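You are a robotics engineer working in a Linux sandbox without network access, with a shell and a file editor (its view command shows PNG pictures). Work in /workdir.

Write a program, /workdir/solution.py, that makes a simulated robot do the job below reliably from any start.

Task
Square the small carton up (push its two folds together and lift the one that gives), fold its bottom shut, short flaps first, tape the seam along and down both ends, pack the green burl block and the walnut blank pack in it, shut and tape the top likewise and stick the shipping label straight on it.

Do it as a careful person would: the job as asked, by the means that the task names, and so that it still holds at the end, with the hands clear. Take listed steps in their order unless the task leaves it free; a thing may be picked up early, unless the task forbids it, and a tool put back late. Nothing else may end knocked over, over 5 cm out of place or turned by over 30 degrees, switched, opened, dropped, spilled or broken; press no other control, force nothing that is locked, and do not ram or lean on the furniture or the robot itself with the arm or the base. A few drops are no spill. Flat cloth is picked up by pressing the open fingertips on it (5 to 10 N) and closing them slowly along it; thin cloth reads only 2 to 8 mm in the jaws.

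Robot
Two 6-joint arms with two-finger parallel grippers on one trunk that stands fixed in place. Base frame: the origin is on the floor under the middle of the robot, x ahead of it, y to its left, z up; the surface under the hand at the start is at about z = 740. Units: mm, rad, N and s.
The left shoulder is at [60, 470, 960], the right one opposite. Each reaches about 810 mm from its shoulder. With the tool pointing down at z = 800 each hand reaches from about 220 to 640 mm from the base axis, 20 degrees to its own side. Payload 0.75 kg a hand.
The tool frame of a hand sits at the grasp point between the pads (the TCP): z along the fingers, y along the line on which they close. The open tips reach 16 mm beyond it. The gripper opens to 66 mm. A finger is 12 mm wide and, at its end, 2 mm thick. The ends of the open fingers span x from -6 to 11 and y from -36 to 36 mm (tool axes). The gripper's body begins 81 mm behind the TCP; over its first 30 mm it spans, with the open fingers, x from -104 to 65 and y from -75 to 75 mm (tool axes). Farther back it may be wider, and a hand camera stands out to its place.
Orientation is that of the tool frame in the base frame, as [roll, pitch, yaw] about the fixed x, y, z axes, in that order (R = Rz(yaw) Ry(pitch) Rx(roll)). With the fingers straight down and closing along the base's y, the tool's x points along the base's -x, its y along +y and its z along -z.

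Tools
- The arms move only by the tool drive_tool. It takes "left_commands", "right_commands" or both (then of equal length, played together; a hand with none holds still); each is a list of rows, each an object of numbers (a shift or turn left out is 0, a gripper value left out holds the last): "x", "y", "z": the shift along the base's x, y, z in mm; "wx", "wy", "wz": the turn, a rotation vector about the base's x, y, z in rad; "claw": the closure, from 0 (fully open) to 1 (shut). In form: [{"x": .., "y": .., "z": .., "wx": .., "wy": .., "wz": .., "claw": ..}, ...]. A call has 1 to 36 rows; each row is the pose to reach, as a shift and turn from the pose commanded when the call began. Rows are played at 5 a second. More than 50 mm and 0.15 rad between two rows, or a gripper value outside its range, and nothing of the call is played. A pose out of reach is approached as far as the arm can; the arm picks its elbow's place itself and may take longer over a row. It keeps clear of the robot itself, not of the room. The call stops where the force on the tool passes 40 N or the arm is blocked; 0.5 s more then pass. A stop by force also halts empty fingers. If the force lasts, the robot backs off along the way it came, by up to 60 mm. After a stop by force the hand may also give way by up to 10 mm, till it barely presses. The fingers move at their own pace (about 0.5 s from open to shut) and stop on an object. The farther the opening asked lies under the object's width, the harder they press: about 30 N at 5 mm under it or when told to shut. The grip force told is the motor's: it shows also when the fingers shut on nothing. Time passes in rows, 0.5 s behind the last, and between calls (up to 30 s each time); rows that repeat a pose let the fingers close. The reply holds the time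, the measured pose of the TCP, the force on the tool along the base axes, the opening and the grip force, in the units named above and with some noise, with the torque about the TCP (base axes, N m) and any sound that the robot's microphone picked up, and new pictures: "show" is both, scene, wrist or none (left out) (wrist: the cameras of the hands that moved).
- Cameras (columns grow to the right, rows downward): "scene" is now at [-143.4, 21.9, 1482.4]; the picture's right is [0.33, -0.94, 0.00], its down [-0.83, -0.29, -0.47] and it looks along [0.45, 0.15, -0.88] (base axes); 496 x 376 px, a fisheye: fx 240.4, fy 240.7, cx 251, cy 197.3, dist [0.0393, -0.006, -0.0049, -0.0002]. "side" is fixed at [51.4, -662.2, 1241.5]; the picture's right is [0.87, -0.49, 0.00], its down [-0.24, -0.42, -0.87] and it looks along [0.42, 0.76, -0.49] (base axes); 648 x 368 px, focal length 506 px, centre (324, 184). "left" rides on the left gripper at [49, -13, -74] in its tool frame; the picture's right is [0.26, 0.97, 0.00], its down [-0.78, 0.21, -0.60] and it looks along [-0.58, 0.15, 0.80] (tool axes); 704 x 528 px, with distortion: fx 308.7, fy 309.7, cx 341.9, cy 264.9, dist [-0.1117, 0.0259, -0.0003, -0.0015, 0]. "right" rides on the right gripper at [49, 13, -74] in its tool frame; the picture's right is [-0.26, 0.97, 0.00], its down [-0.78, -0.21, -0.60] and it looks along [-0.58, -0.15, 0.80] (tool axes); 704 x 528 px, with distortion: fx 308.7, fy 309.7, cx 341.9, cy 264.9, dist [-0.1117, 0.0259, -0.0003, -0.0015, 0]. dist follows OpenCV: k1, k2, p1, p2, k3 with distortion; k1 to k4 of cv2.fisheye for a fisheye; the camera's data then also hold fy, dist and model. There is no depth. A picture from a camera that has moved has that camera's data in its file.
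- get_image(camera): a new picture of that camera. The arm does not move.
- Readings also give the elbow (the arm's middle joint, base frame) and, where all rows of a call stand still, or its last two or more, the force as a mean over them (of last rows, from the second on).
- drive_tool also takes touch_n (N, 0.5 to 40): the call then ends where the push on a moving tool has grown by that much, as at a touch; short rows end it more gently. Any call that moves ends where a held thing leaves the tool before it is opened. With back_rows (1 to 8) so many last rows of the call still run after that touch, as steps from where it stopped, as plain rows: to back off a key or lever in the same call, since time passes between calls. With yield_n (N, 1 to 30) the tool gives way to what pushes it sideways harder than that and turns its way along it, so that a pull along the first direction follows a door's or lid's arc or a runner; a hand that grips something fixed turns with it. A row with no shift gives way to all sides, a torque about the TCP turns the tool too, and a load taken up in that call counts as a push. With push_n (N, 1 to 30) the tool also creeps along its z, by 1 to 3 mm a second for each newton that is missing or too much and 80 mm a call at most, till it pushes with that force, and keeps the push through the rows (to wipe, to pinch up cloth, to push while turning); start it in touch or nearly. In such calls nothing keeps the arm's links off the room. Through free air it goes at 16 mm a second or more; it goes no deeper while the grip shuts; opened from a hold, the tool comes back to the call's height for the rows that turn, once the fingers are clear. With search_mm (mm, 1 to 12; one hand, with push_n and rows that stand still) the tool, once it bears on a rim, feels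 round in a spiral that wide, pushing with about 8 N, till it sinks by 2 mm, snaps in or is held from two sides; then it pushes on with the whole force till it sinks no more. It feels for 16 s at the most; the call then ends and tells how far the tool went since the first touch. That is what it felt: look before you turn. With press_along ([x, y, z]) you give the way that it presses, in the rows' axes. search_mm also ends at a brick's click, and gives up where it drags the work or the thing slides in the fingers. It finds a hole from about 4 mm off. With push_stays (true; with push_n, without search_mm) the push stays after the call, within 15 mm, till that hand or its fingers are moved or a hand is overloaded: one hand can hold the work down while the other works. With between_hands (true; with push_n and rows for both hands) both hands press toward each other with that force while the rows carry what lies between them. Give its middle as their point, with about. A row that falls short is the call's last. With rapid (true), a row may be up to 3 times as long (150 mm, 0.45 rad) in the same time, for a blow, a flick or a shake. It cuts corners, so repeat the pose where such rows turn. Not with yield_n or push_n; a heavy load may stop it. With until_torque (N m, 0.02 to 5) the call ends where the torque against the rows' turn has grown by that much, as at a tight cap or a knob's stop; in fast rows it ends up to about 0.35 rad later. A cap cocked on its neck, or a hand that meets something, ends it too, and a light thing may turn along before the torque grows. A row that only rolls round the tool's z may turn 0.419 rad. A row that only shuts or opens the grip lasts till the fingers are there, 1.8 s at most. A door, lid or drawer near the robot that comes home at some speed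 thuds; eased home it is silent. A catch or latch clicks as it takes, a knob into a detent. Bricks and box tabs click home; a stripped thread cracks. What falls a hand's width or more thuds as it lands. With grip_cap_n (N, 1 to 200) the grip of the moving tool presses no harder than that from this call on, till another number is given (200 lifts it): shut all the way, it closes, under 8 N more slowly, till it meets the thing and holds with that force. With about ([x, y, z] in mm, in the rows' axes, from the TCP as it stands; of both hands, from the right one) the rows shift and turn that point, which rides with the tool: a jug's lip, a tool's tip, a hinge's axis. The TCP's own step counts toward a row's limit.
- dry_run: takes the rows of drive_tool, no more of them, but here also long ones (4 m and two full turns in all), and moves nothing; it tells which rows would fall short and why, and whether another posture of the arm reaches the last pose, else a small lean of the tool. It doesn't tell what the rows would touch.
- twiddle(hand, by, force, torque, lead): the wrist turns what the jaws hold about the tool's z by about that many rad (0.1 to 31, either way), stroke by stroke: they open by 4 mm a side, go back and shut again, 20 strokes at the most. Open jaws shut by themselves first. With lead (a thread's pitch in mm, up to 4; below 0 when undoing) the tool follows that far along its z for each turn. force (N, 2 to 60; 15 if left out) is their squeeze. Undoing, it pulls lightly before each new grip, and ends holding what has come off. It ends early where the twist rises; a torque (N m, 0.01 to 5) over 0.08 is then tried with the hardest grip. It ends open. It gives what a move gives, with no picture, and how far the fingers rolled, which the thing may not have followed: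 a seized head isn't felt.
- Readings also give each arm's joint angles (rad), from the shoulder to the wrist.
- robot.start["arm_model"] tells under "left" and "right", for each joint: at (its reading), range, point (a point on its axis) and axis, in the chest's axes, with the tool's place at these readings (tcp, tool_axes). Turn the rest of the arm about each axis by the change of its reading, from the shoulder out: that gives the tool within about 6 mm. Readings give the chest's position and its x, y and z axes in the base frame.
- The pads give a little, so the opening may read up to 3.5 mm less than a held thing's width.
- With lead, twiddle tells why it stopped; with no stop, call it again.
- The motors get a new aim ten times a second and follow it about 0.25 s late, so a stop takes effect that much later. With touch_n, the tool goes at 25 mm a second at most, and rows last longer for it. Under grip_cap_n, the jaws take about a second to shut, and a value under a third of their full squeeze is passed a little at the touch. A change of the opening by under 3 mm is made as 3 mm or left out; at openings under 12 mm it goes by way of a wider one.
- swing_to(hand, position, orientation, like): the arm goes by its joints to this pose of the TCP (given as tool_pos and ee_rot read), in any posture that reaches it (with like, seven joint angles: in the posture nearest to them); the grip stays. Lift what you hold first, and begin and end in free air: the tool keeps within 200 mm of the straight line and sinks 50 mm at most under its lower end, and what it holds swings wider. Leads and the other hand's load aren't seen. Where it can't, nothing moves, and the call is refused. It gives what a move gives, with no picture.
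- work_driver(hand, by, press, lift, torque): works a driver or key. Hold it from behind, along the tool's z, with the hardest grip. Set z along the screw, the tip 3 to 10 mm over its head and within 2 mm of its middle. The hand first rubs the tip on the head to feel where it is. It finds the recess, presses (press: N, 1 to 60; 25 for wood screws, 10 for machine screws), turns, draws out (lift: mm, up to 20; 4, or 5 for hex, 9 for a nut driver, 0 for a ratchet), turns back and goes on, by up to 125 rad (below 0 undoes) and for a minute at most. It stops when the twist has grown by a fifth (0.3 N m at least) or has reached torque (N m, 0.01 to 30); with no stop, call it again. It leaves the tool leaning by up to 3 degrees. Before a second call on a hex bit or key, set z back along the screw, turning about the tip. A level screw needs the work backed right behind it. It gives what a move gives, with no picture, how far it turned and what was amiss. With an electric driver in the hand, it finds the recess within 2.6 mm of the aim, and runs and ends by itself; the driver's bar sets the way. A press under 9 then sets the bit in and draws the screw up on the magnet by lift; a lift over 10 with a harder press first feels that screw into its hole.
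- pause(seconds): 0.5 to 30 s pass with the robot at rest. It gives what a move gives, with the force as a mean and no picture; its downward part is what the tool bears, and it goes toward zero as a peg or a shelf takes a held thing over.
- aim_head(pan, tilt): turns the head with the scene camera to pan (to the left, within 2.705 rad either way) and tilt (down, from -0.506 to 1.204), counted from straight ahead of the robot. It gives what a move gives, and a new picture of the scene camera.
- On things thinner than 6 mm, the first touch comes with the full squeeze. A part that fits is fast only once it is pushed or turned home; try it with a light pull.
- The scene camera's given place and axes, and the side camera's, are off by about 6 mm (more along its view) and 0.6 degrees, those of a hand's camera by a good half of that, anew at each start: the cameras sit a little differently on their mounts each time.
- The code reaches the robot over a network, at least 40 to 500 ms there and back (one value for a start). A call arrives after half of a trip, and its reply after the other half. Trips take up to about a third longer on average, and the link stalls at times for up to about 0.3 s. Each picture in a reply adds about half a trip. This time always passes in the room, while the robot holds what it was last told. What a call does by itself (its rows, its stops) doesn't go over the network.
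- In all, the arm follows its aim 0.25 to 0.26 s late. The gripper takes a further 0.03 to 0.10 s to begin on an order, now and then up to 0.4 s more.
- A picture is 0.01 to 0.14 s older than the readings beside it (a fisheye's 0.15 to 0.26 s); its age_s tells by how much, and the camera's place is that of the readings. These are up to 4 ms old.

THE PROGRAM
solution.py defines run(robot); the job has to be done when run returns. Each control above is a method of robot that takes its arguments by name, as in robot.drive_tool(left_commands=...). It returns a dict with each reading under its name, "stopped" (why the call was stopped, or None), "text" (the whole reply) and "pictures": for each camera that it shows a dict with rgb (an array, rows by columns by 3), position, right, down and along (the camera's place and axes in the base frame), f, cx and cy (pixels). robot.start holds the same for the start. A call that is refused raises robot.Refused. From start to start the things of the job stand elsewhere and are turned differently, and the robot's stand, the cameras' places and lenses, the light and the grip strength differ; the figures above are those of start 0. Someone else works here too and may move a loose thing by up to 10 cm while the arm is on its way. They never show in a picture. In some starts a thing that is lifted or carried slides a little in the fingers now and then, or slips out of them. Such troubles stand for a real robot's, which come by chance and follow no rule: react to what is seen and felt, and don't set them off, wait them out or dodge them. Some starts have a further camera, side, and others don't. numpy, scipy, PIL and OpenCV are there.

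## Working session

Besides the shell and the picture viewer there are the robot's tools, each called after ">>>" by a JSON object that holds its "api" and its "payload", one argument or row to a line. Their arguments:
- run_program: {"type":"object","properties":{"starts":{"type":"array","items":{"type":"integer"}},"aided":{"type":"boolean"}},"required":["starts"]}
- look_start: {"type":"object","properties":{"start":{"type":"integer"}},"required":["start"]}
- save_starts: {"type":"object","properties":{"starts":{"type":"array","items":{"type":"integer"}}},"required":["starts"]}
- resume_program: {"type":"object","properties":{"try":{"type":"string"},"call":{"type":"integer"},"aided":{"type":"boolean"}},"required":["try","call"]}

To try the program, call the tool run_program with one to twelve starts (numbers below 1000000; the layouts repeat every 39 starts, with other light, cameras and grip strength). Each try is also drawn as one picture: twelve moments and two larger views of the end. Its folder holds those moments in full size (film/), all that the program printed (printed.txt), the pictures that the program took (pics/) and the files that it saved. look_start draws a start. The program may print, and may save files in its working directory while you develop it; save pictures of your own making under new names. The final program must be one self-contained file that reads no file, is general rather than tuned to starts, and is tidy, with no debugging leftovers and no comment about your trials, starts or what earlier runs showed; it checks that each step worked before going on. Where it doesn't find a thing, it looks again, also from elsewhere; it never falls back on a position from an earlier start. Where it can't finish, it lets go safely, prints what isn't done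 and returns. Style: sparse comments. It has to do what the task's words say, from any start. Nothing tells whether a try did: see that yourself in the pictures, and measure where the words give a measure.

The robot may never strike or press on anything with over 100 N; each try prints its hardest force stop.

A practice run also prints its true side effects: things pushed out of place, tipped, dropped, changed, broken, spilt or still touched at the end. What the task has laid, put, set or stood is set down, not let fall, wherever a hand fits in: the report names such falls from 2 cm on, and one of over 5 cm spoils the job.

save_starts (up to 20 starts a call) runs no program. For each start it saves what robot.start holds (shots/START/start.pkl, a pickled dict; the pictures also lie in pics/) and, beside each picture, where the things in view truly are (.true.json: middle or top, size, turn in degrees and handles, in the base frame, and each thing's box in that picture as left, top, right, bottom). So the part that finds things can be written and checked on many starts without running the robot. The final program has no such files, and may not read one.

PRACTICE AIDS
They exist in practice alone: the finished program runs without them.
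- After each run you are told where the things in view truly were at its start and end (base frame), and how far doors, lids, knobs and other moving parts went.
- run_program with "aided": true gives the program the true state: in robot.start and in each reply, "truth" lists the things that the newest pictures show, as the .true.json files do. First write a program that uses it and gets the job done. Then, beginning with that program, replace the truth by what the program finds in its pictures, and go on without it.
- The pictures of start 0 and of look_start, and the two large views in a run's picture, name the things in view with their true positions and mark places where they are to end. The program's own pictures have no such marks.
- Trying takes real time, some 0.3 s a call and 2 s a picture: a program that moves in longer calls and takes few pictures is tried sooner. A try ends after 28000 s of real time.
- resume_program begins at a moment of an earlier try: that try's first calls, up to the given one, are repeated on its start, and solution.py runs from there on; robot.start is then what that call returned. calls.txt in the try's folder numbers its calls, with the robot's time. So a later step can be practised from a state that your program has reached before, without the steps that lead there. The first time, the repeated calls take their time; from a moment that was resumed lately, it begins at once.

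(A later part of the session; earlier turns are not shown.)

View /workdir/v/r101_0.png

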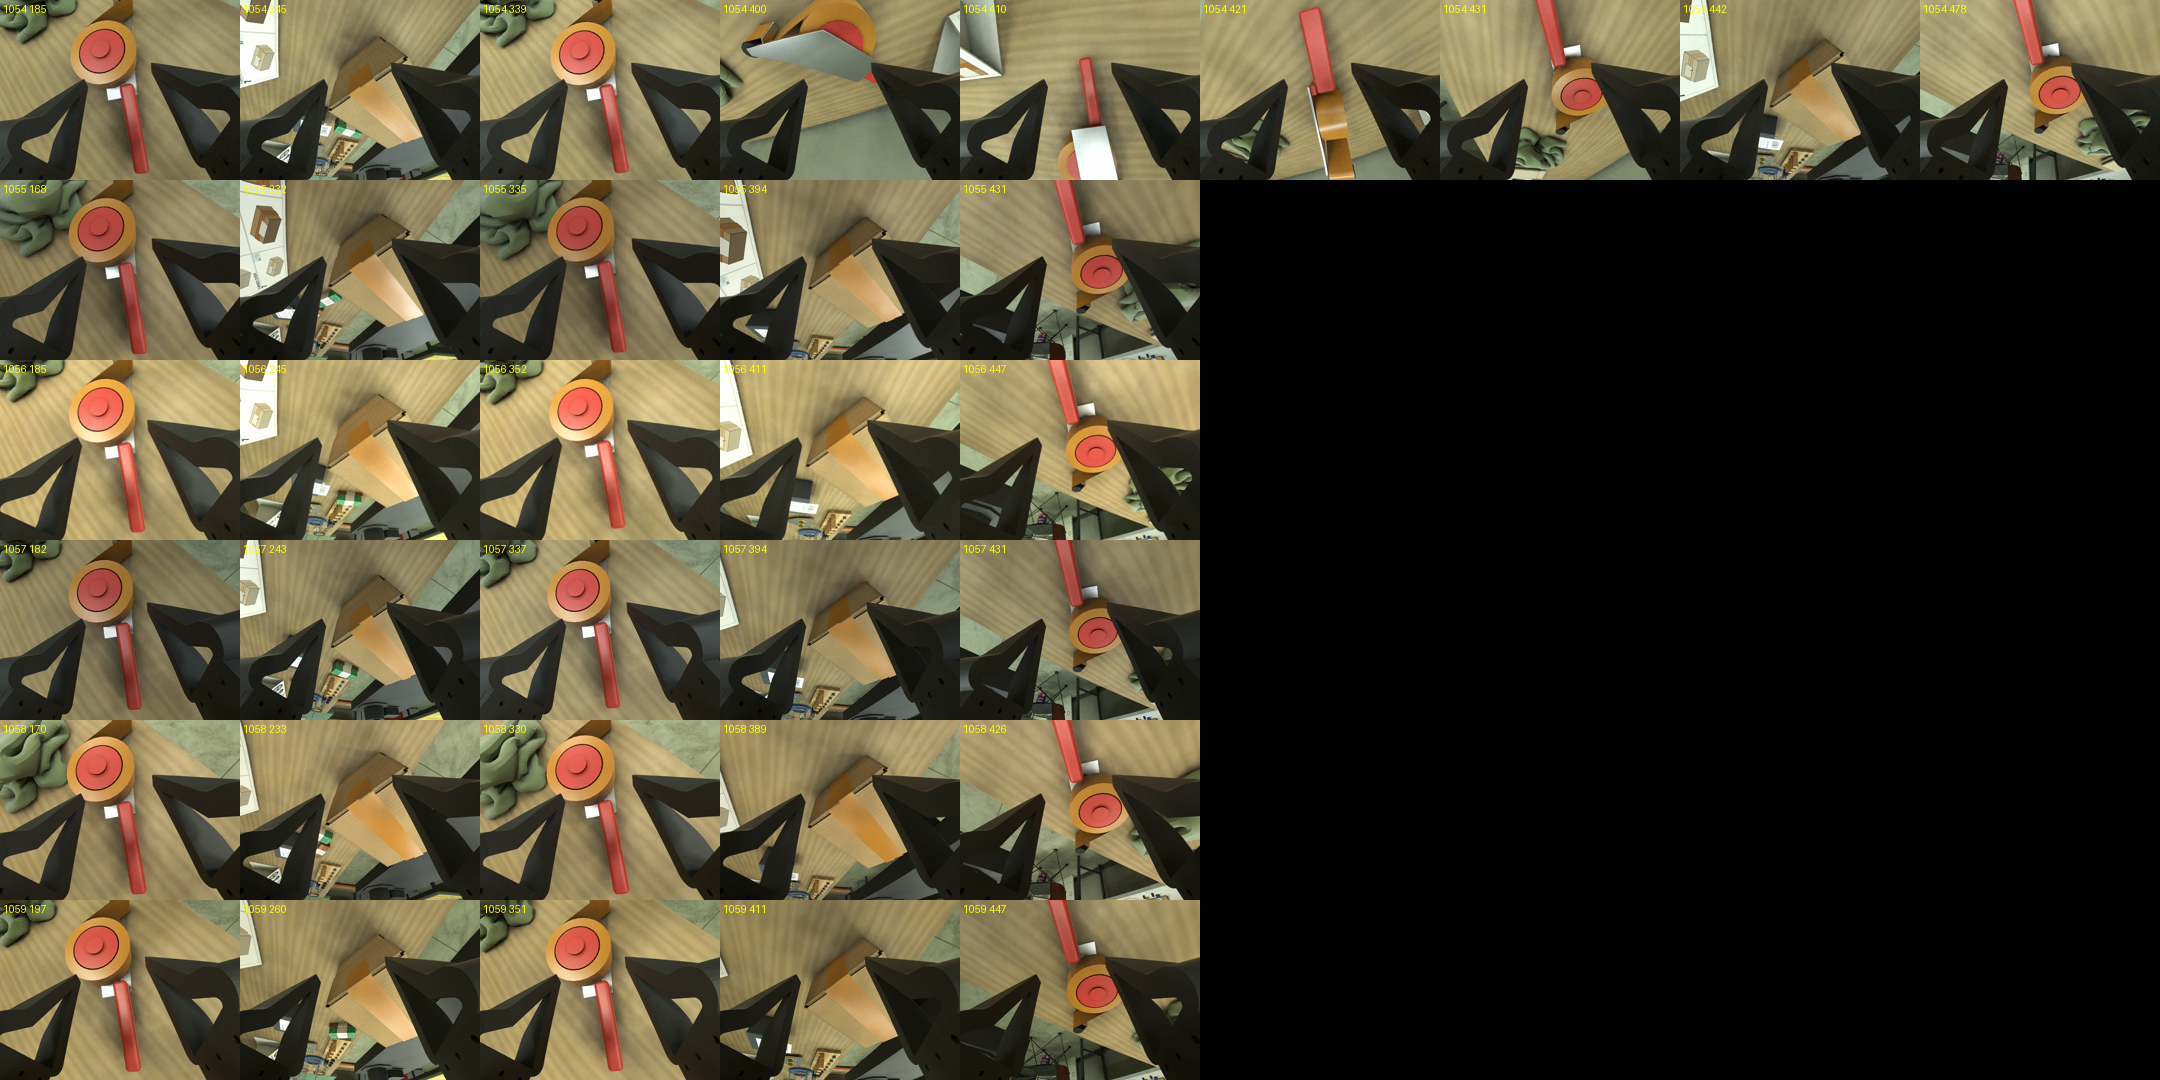

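View /workdir/v/r101_1.png

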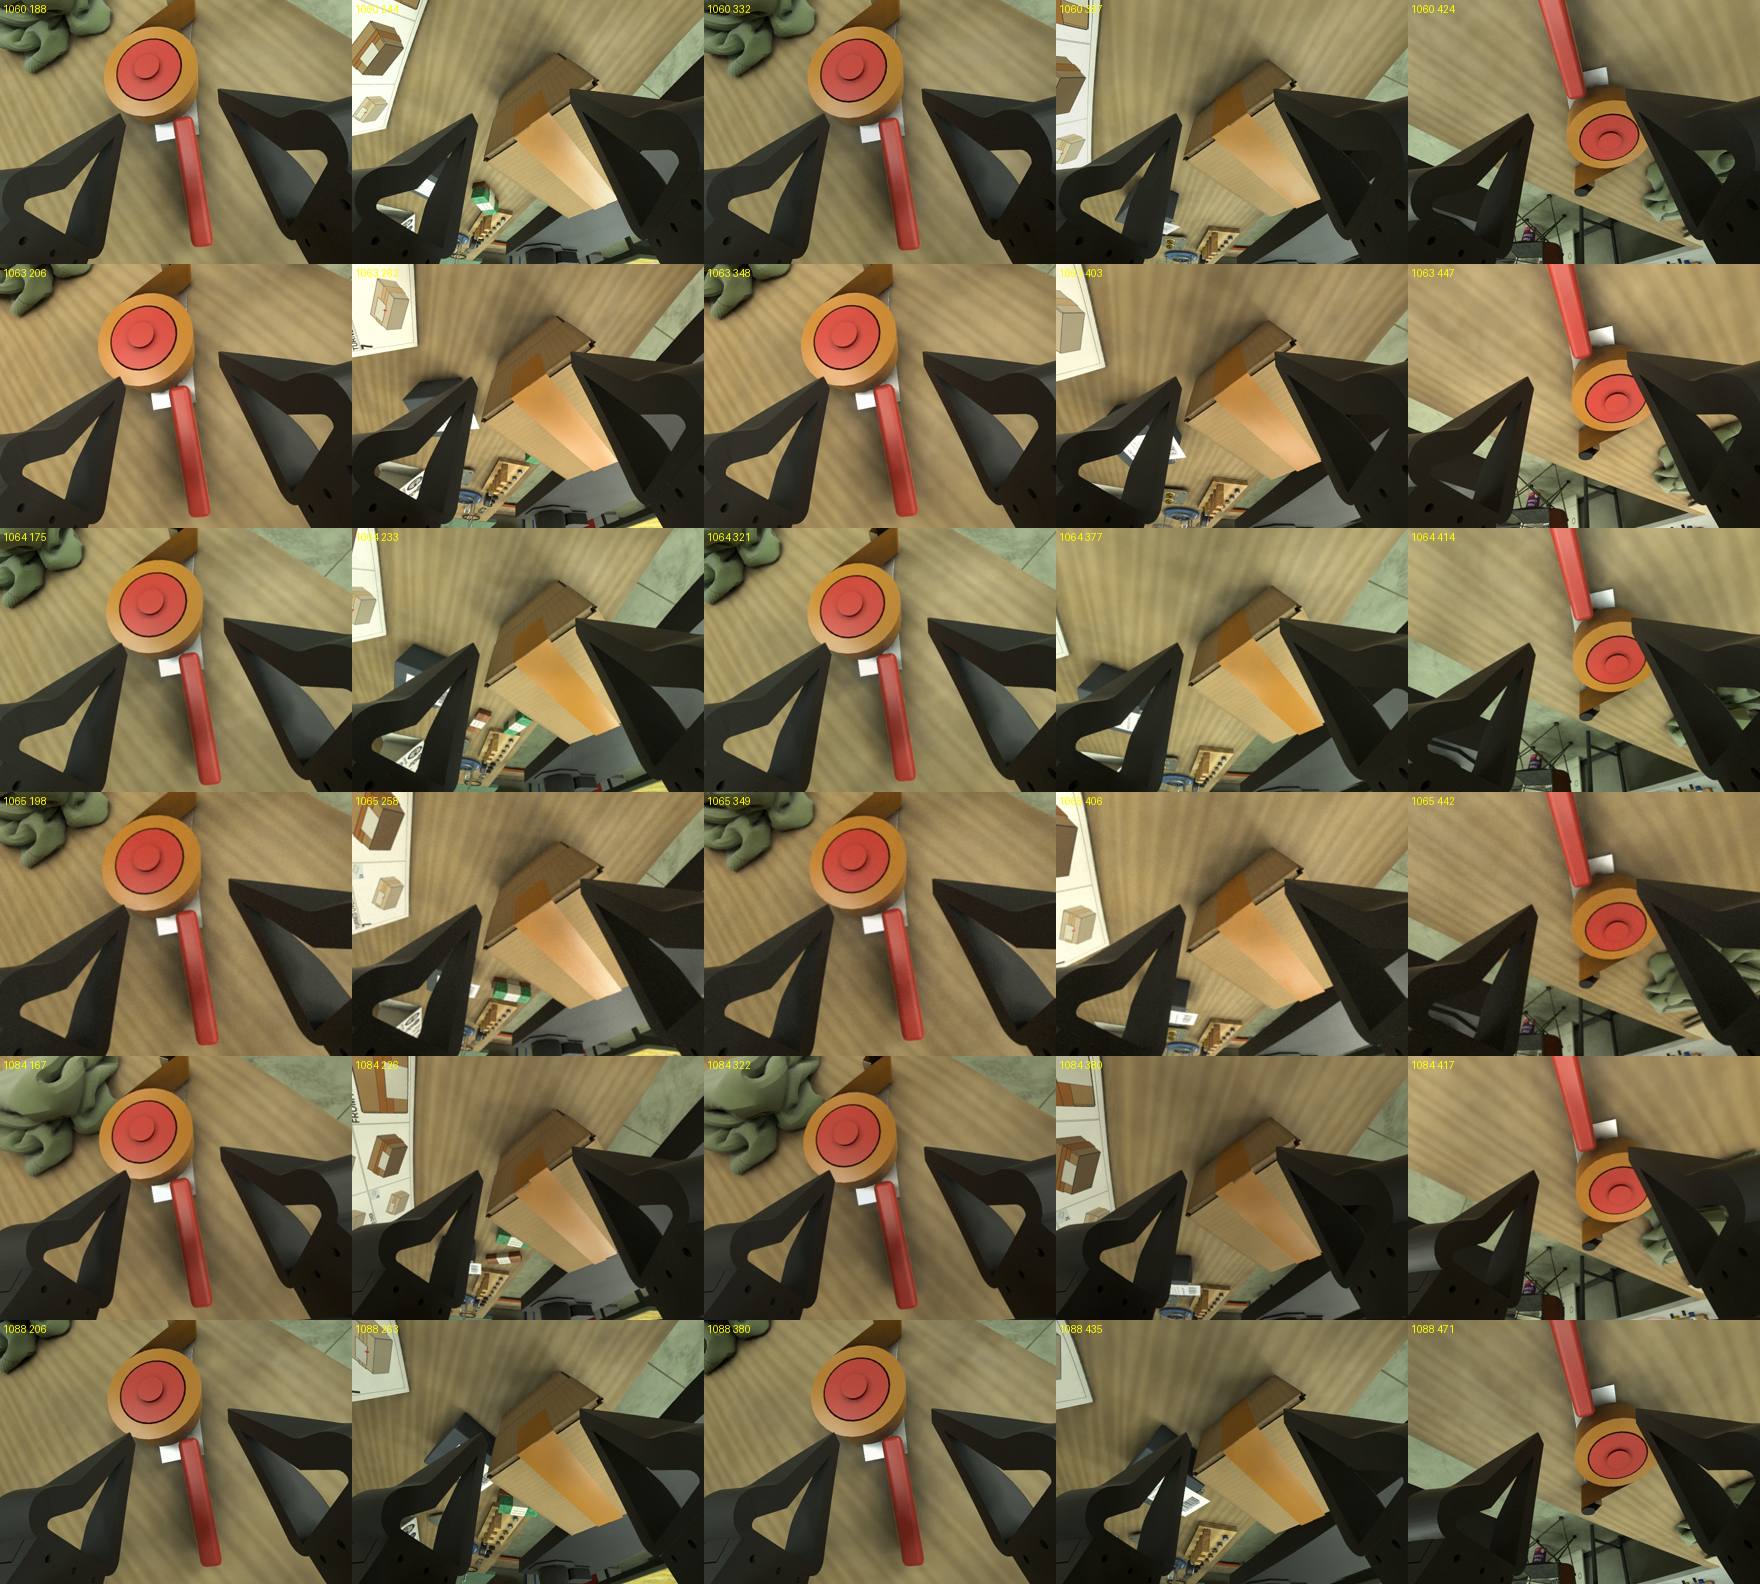

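```bash
cd /workdir && cat > q103.py <<'E'
import glob, sys, math
from PIL import Image, ImageDraw
def grab(s,lo,hi):
    out=[]
    for f in sorted(glob.glob(f'runs/101_start{s}/pics/*.png')):
        n=int(f.split('/')[-1][:3])
        if lo<=n<=hi:
            im=Image.open(f).convert('RGB')
            if 'scene' in f: im=im.crop((100,110,400,335))
            im=im.resize((360,270)); ImageDraw.Draw(im).text((3,3),f'{s} {n}',fill=(255,255,0)); out.append(im)
    return out
def sheet(ims,cols,out):
    M=Image.new('RGB',(360*cols,270*math.ceil(len(ims)/cols)))
    for k,im in enumerate(ims): M.paste(im,(360*(k%cols),270*(k//cols)))
    M.save(out)
sheet(grab(1088,260,378),5,'v/a.png')
sheet(grab(1055,258,304)+grab(1056,246,322),5,'v/b.png')
sheet(grab(1058,250,300)+grab(1084,245,292)+grab(1054,368,412),6,'v/c.png')
E
python3 q103.py
```

```text
(no output)
```

View /workdir/v/a.png

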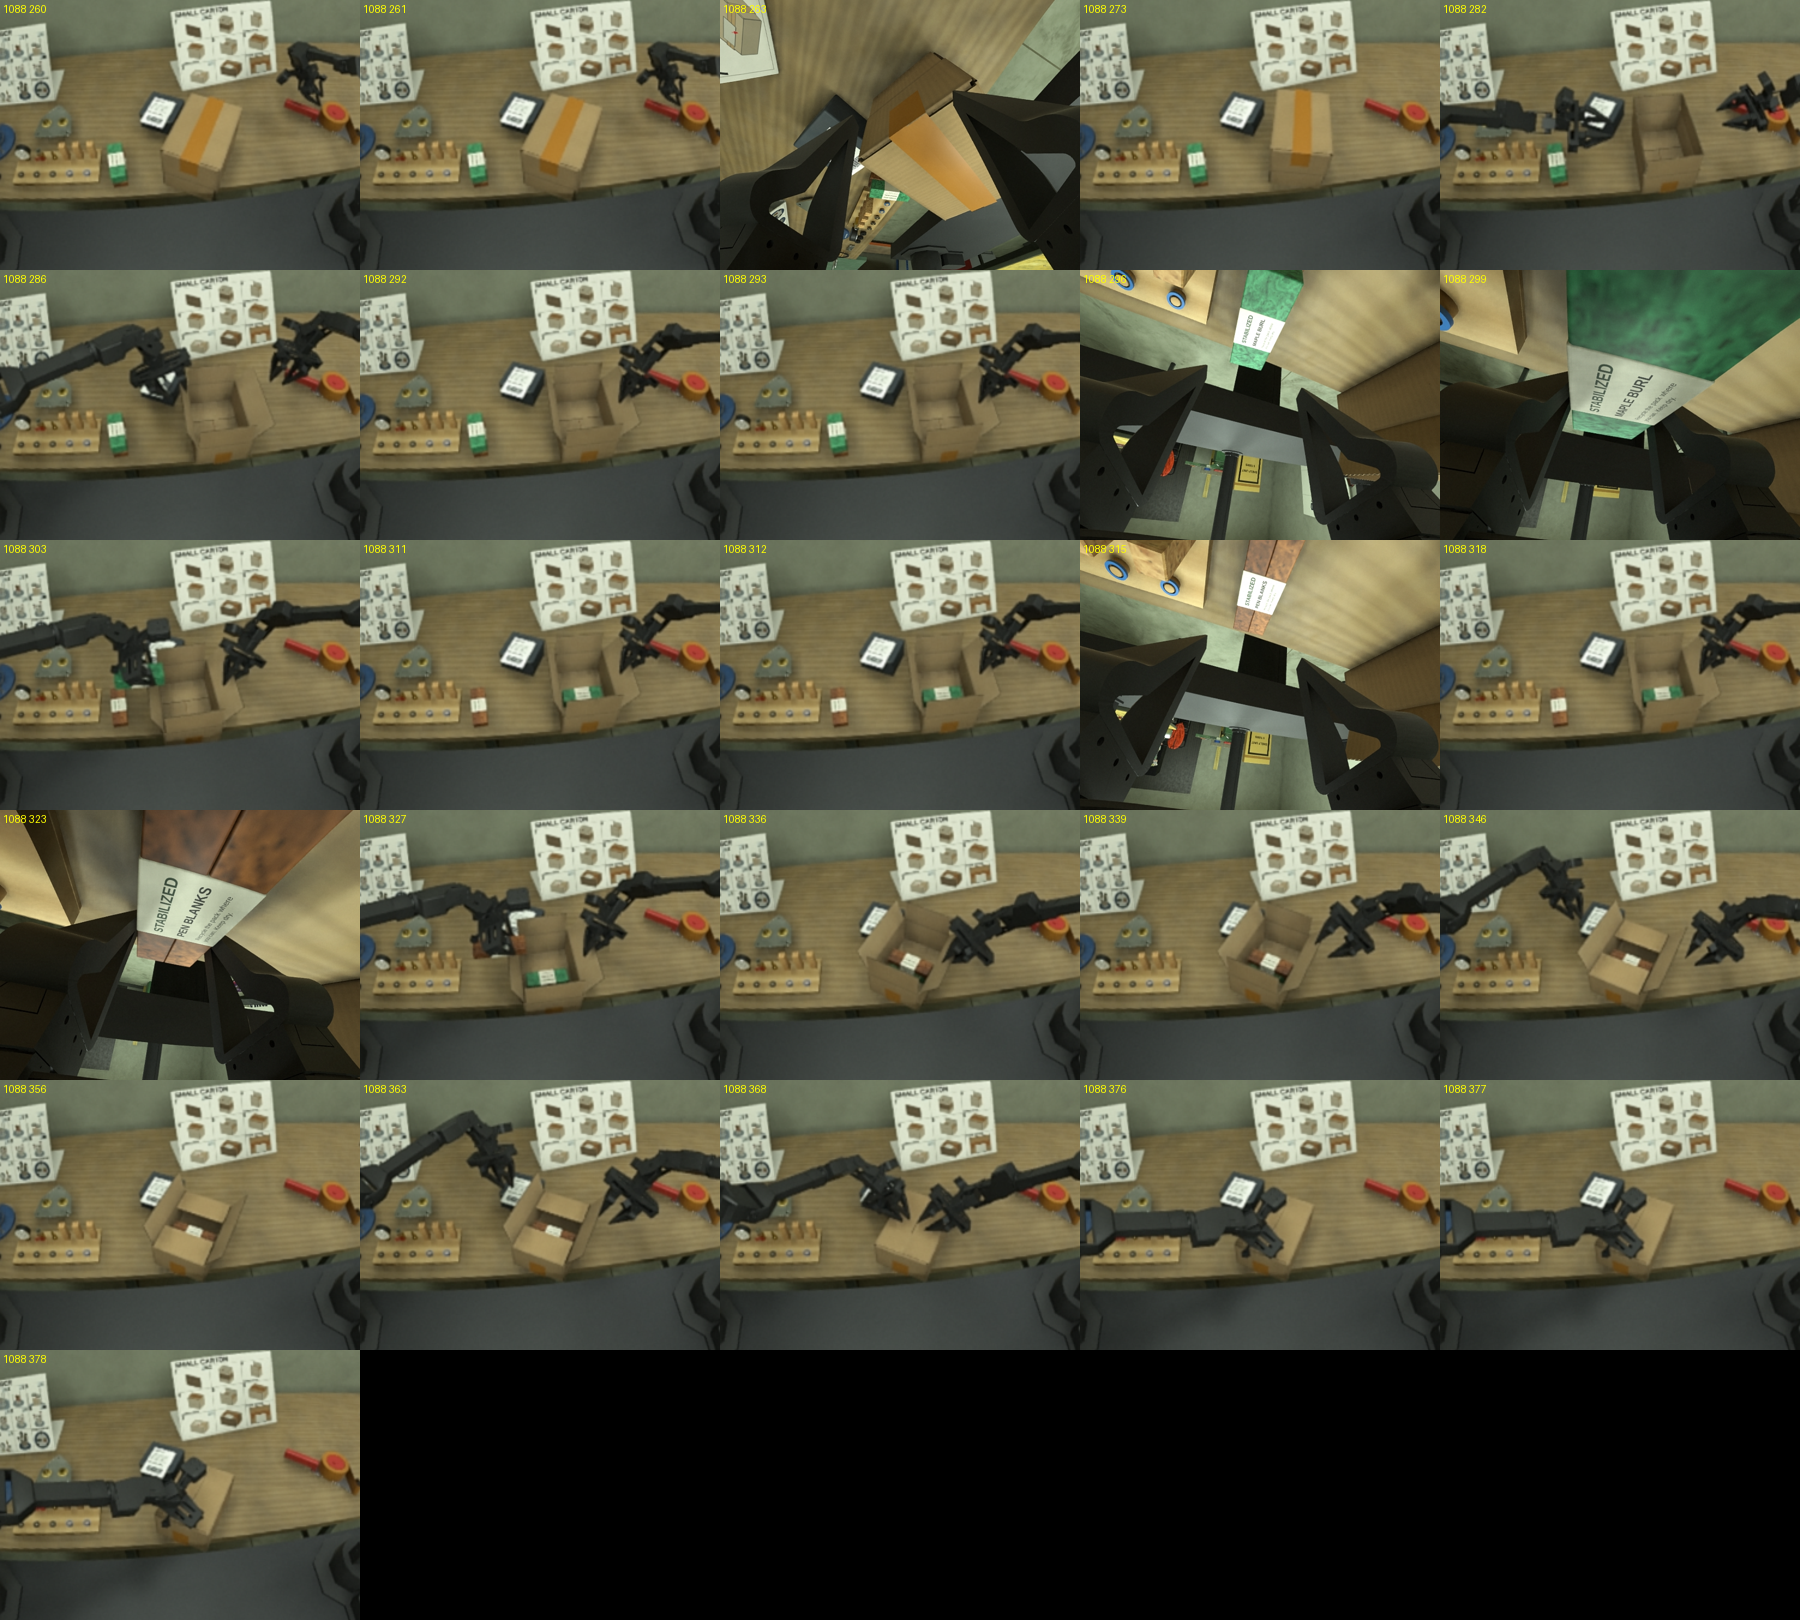

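View /workdir/v/b.png

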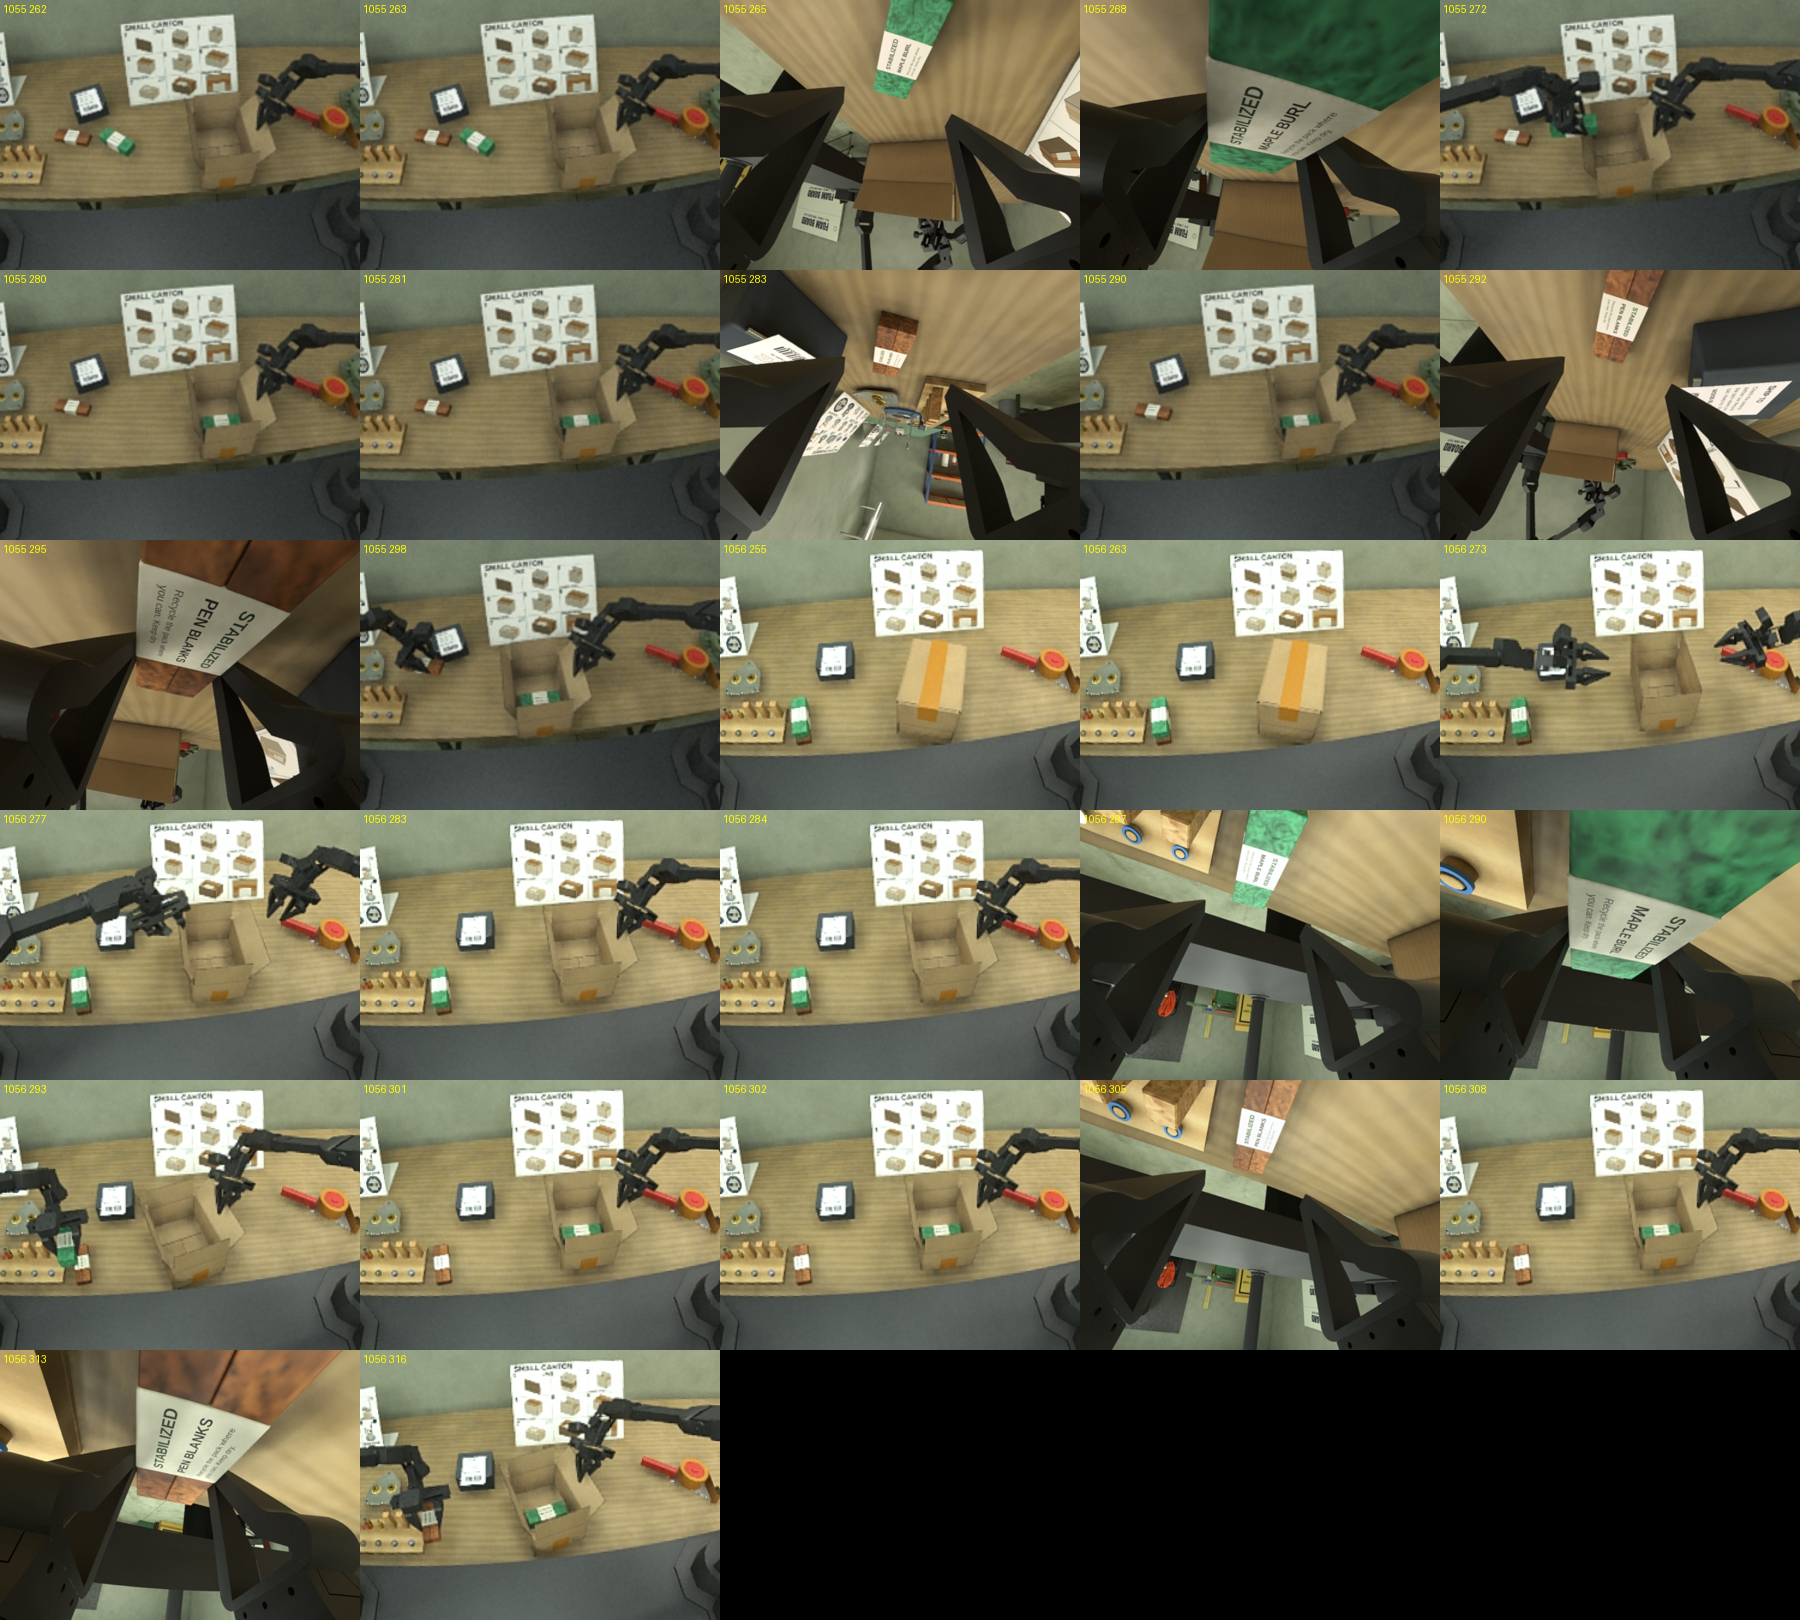

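View /workdir/v/c.png

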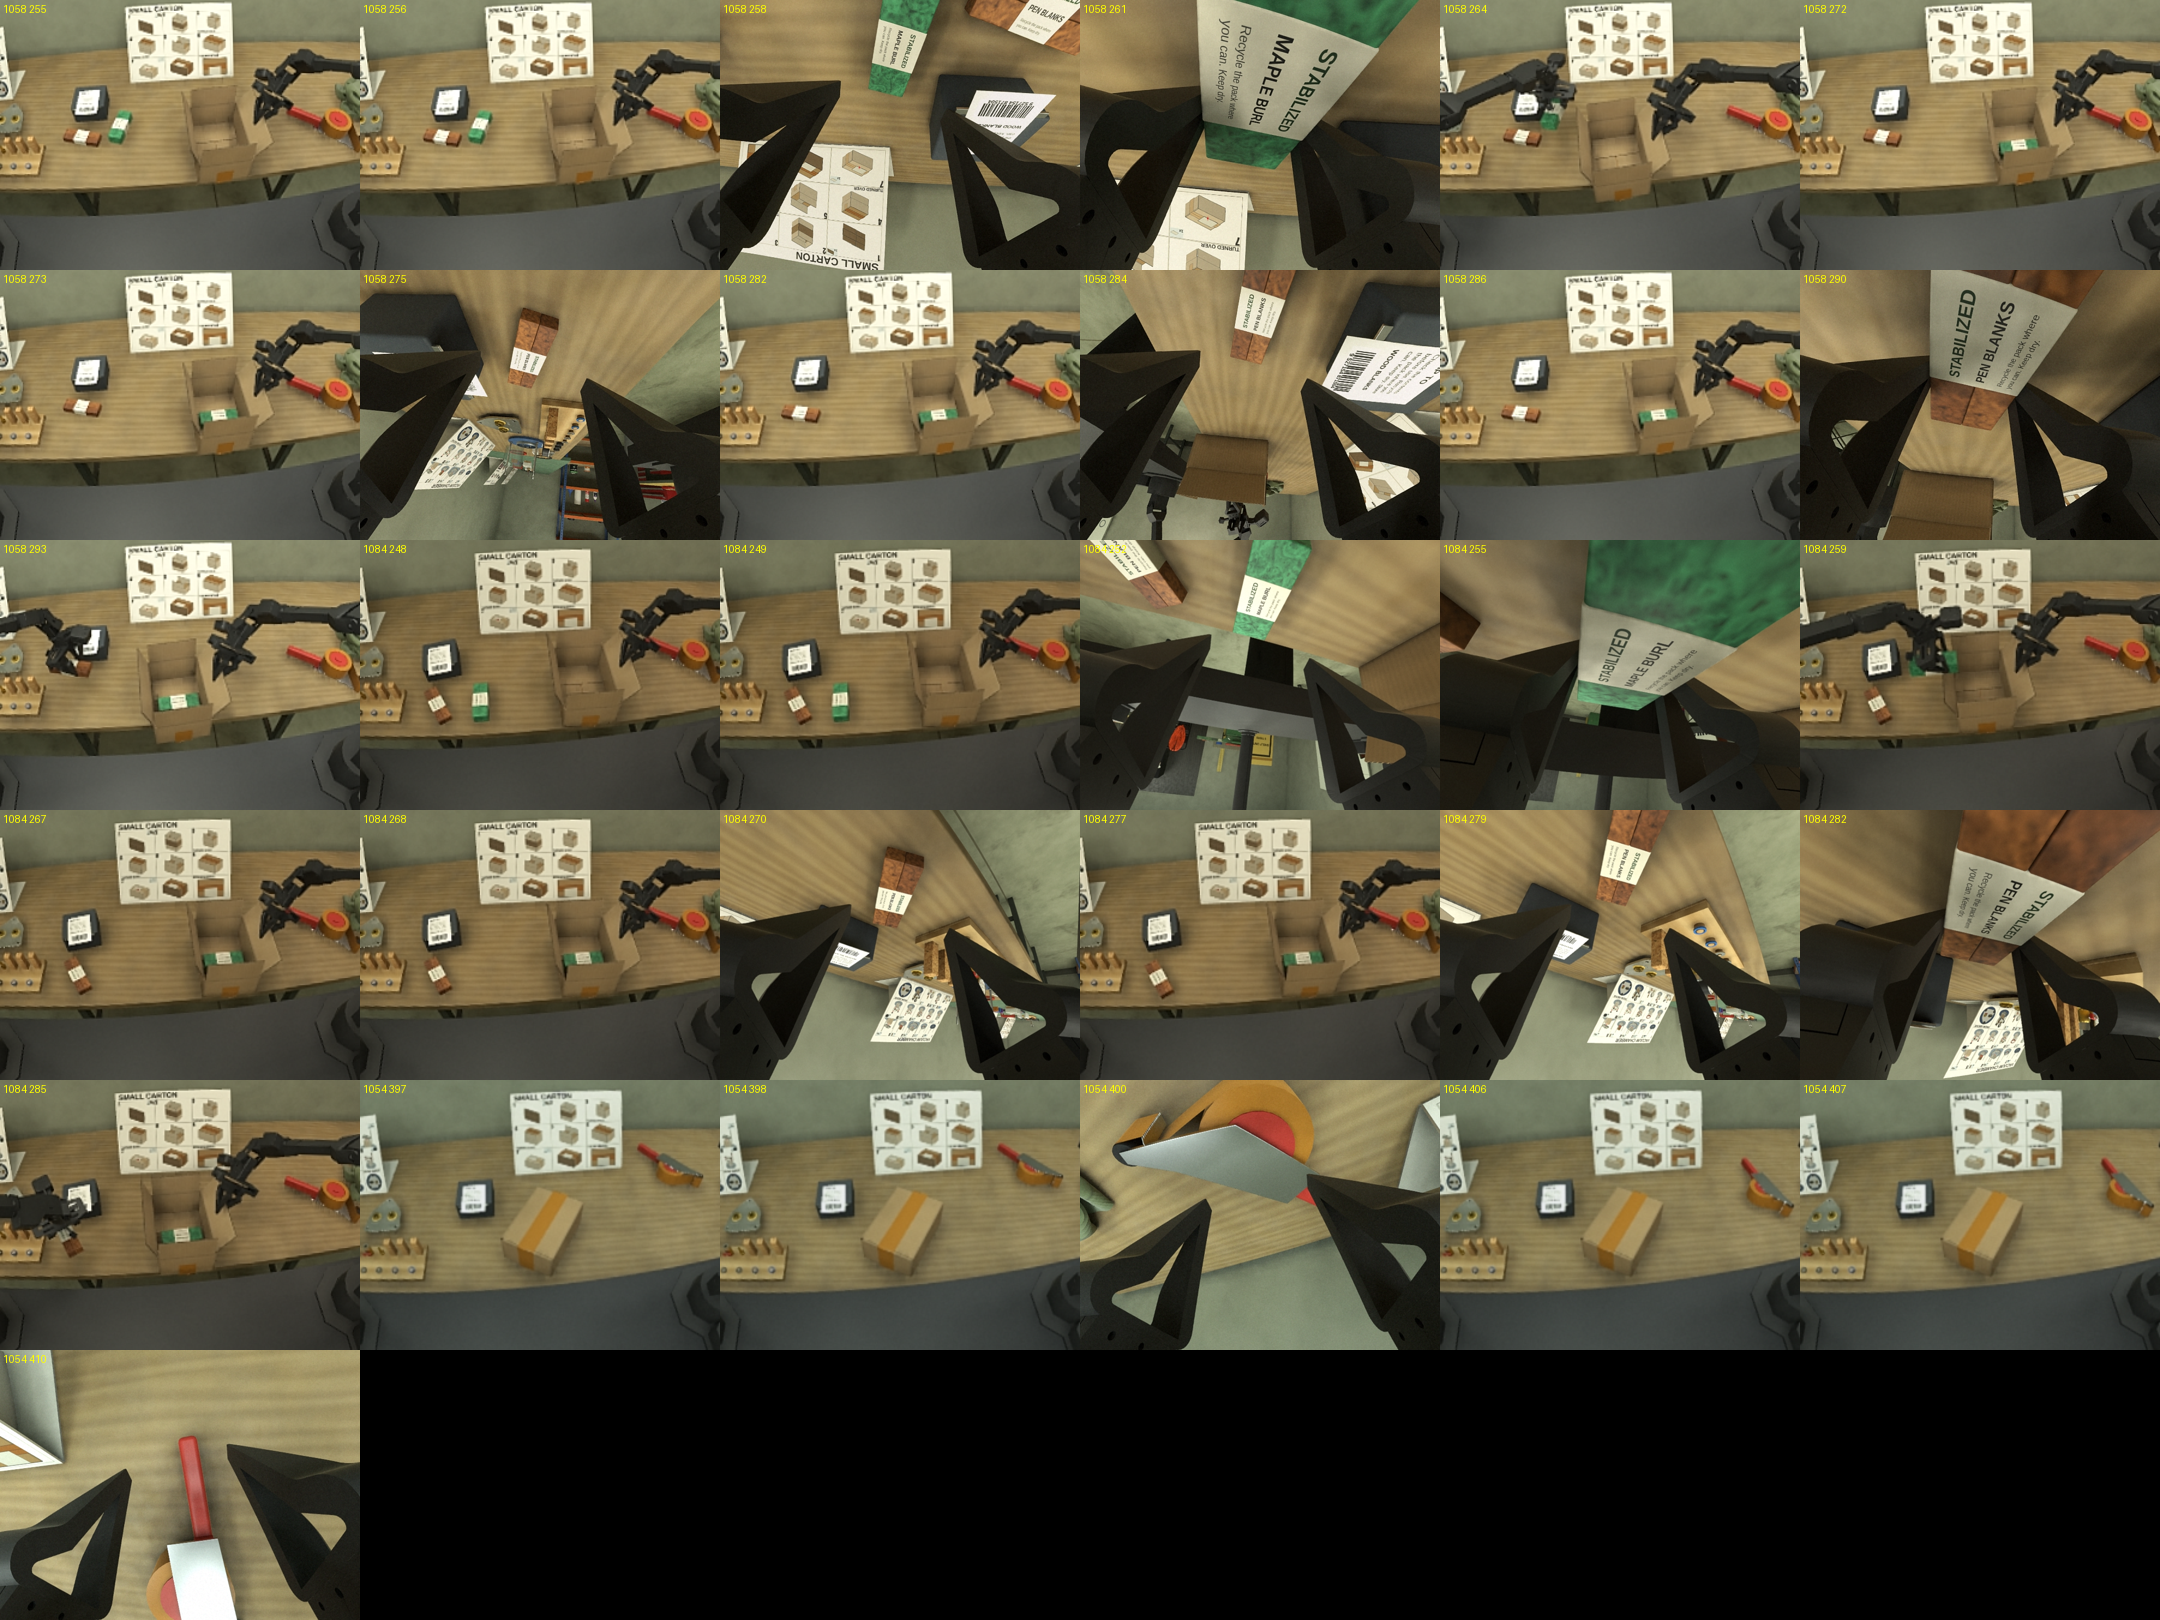

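```bash
cd /workdir && sed -i '/^sheet(/d' q103.py && cat >> q103.py <<'E'
sheet(grab(1063,41,98)+grab(1088,41,85)+grab(1063,404,446),7,'v/a.png')
E
python3 q103.py; sed -n 1994,2007p solution.py; grep -n -E "open\(|pickle|truth|np\.load|imread" solution.py; grep -n "#" solution.py | head -40; head -25 solution.py
```

```text
    def hover(self, arm, finder, planner, checker):
        """Take a hand to the beginning of its path to a thing; returns where that then is, for somebody may move it meanwhile."""
        A = finder()
        for _ in range(3):
            self.rig.travel({arm: posture(arm.side, *planner(A))}, {arm: 66})
            if checker(self.eyes.hand_view(arm), A):
                return A
            rest(self.rig, arm)
            before, A = A, finder()
            if near(before, A, 6, 4):
                break
        self.rig.travel({arm: posture(arm.side, *planner(A))})
        return A

1274:def crack_open(rig, C, height):
2116:                crack_open(rig, C, next(self.heights))
102:# ---- Kinematics and cameras
108:# How far each arm's six joints and its shoulder are from where the robot believes them; calibration fills this in.
228:# ---- Driving the arms
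235:# Balls (x, y, z, radius) that enclose a hand.
507:# ---- The carton
576:# ---- Fitting models to pictures
740:# ---- Finding things
914:# The gun lies on its side plate; after a fall it may stand on its belly, back or head, or lie on its other side.
1146:# ---- Movements
1727:    # Where the roller has pushed the carton along, the left hand has gone with it.
1763:        # The hand turns within the plane of its pads, or else they would twist the label.
1813:# ---- The job
2147:        # With one fingertip above the other, the hands keep the loose walls square.
"""Squares a flat carton up, tapes its bottom, packs two blocks, tapes the top and labels it.

Poses are 4 x 4 matrices in mm, forces are in N, and angles other than the joints' are in degrees."""

import math
import re
from contextlib import suppress
from itertools import cycle, product

import cv2
import numpy as np
from scipy import ndimage
from scipy.optimize import least_squares
from scipy.spatial.transform import Rotation

X, Y, Z = np.eye(3)
DOWN = np.diag([-1.0, 1.0, -1.0])


class Failed(Exception):
    pass


def vec(*a):
    return np.array(a, float)
```

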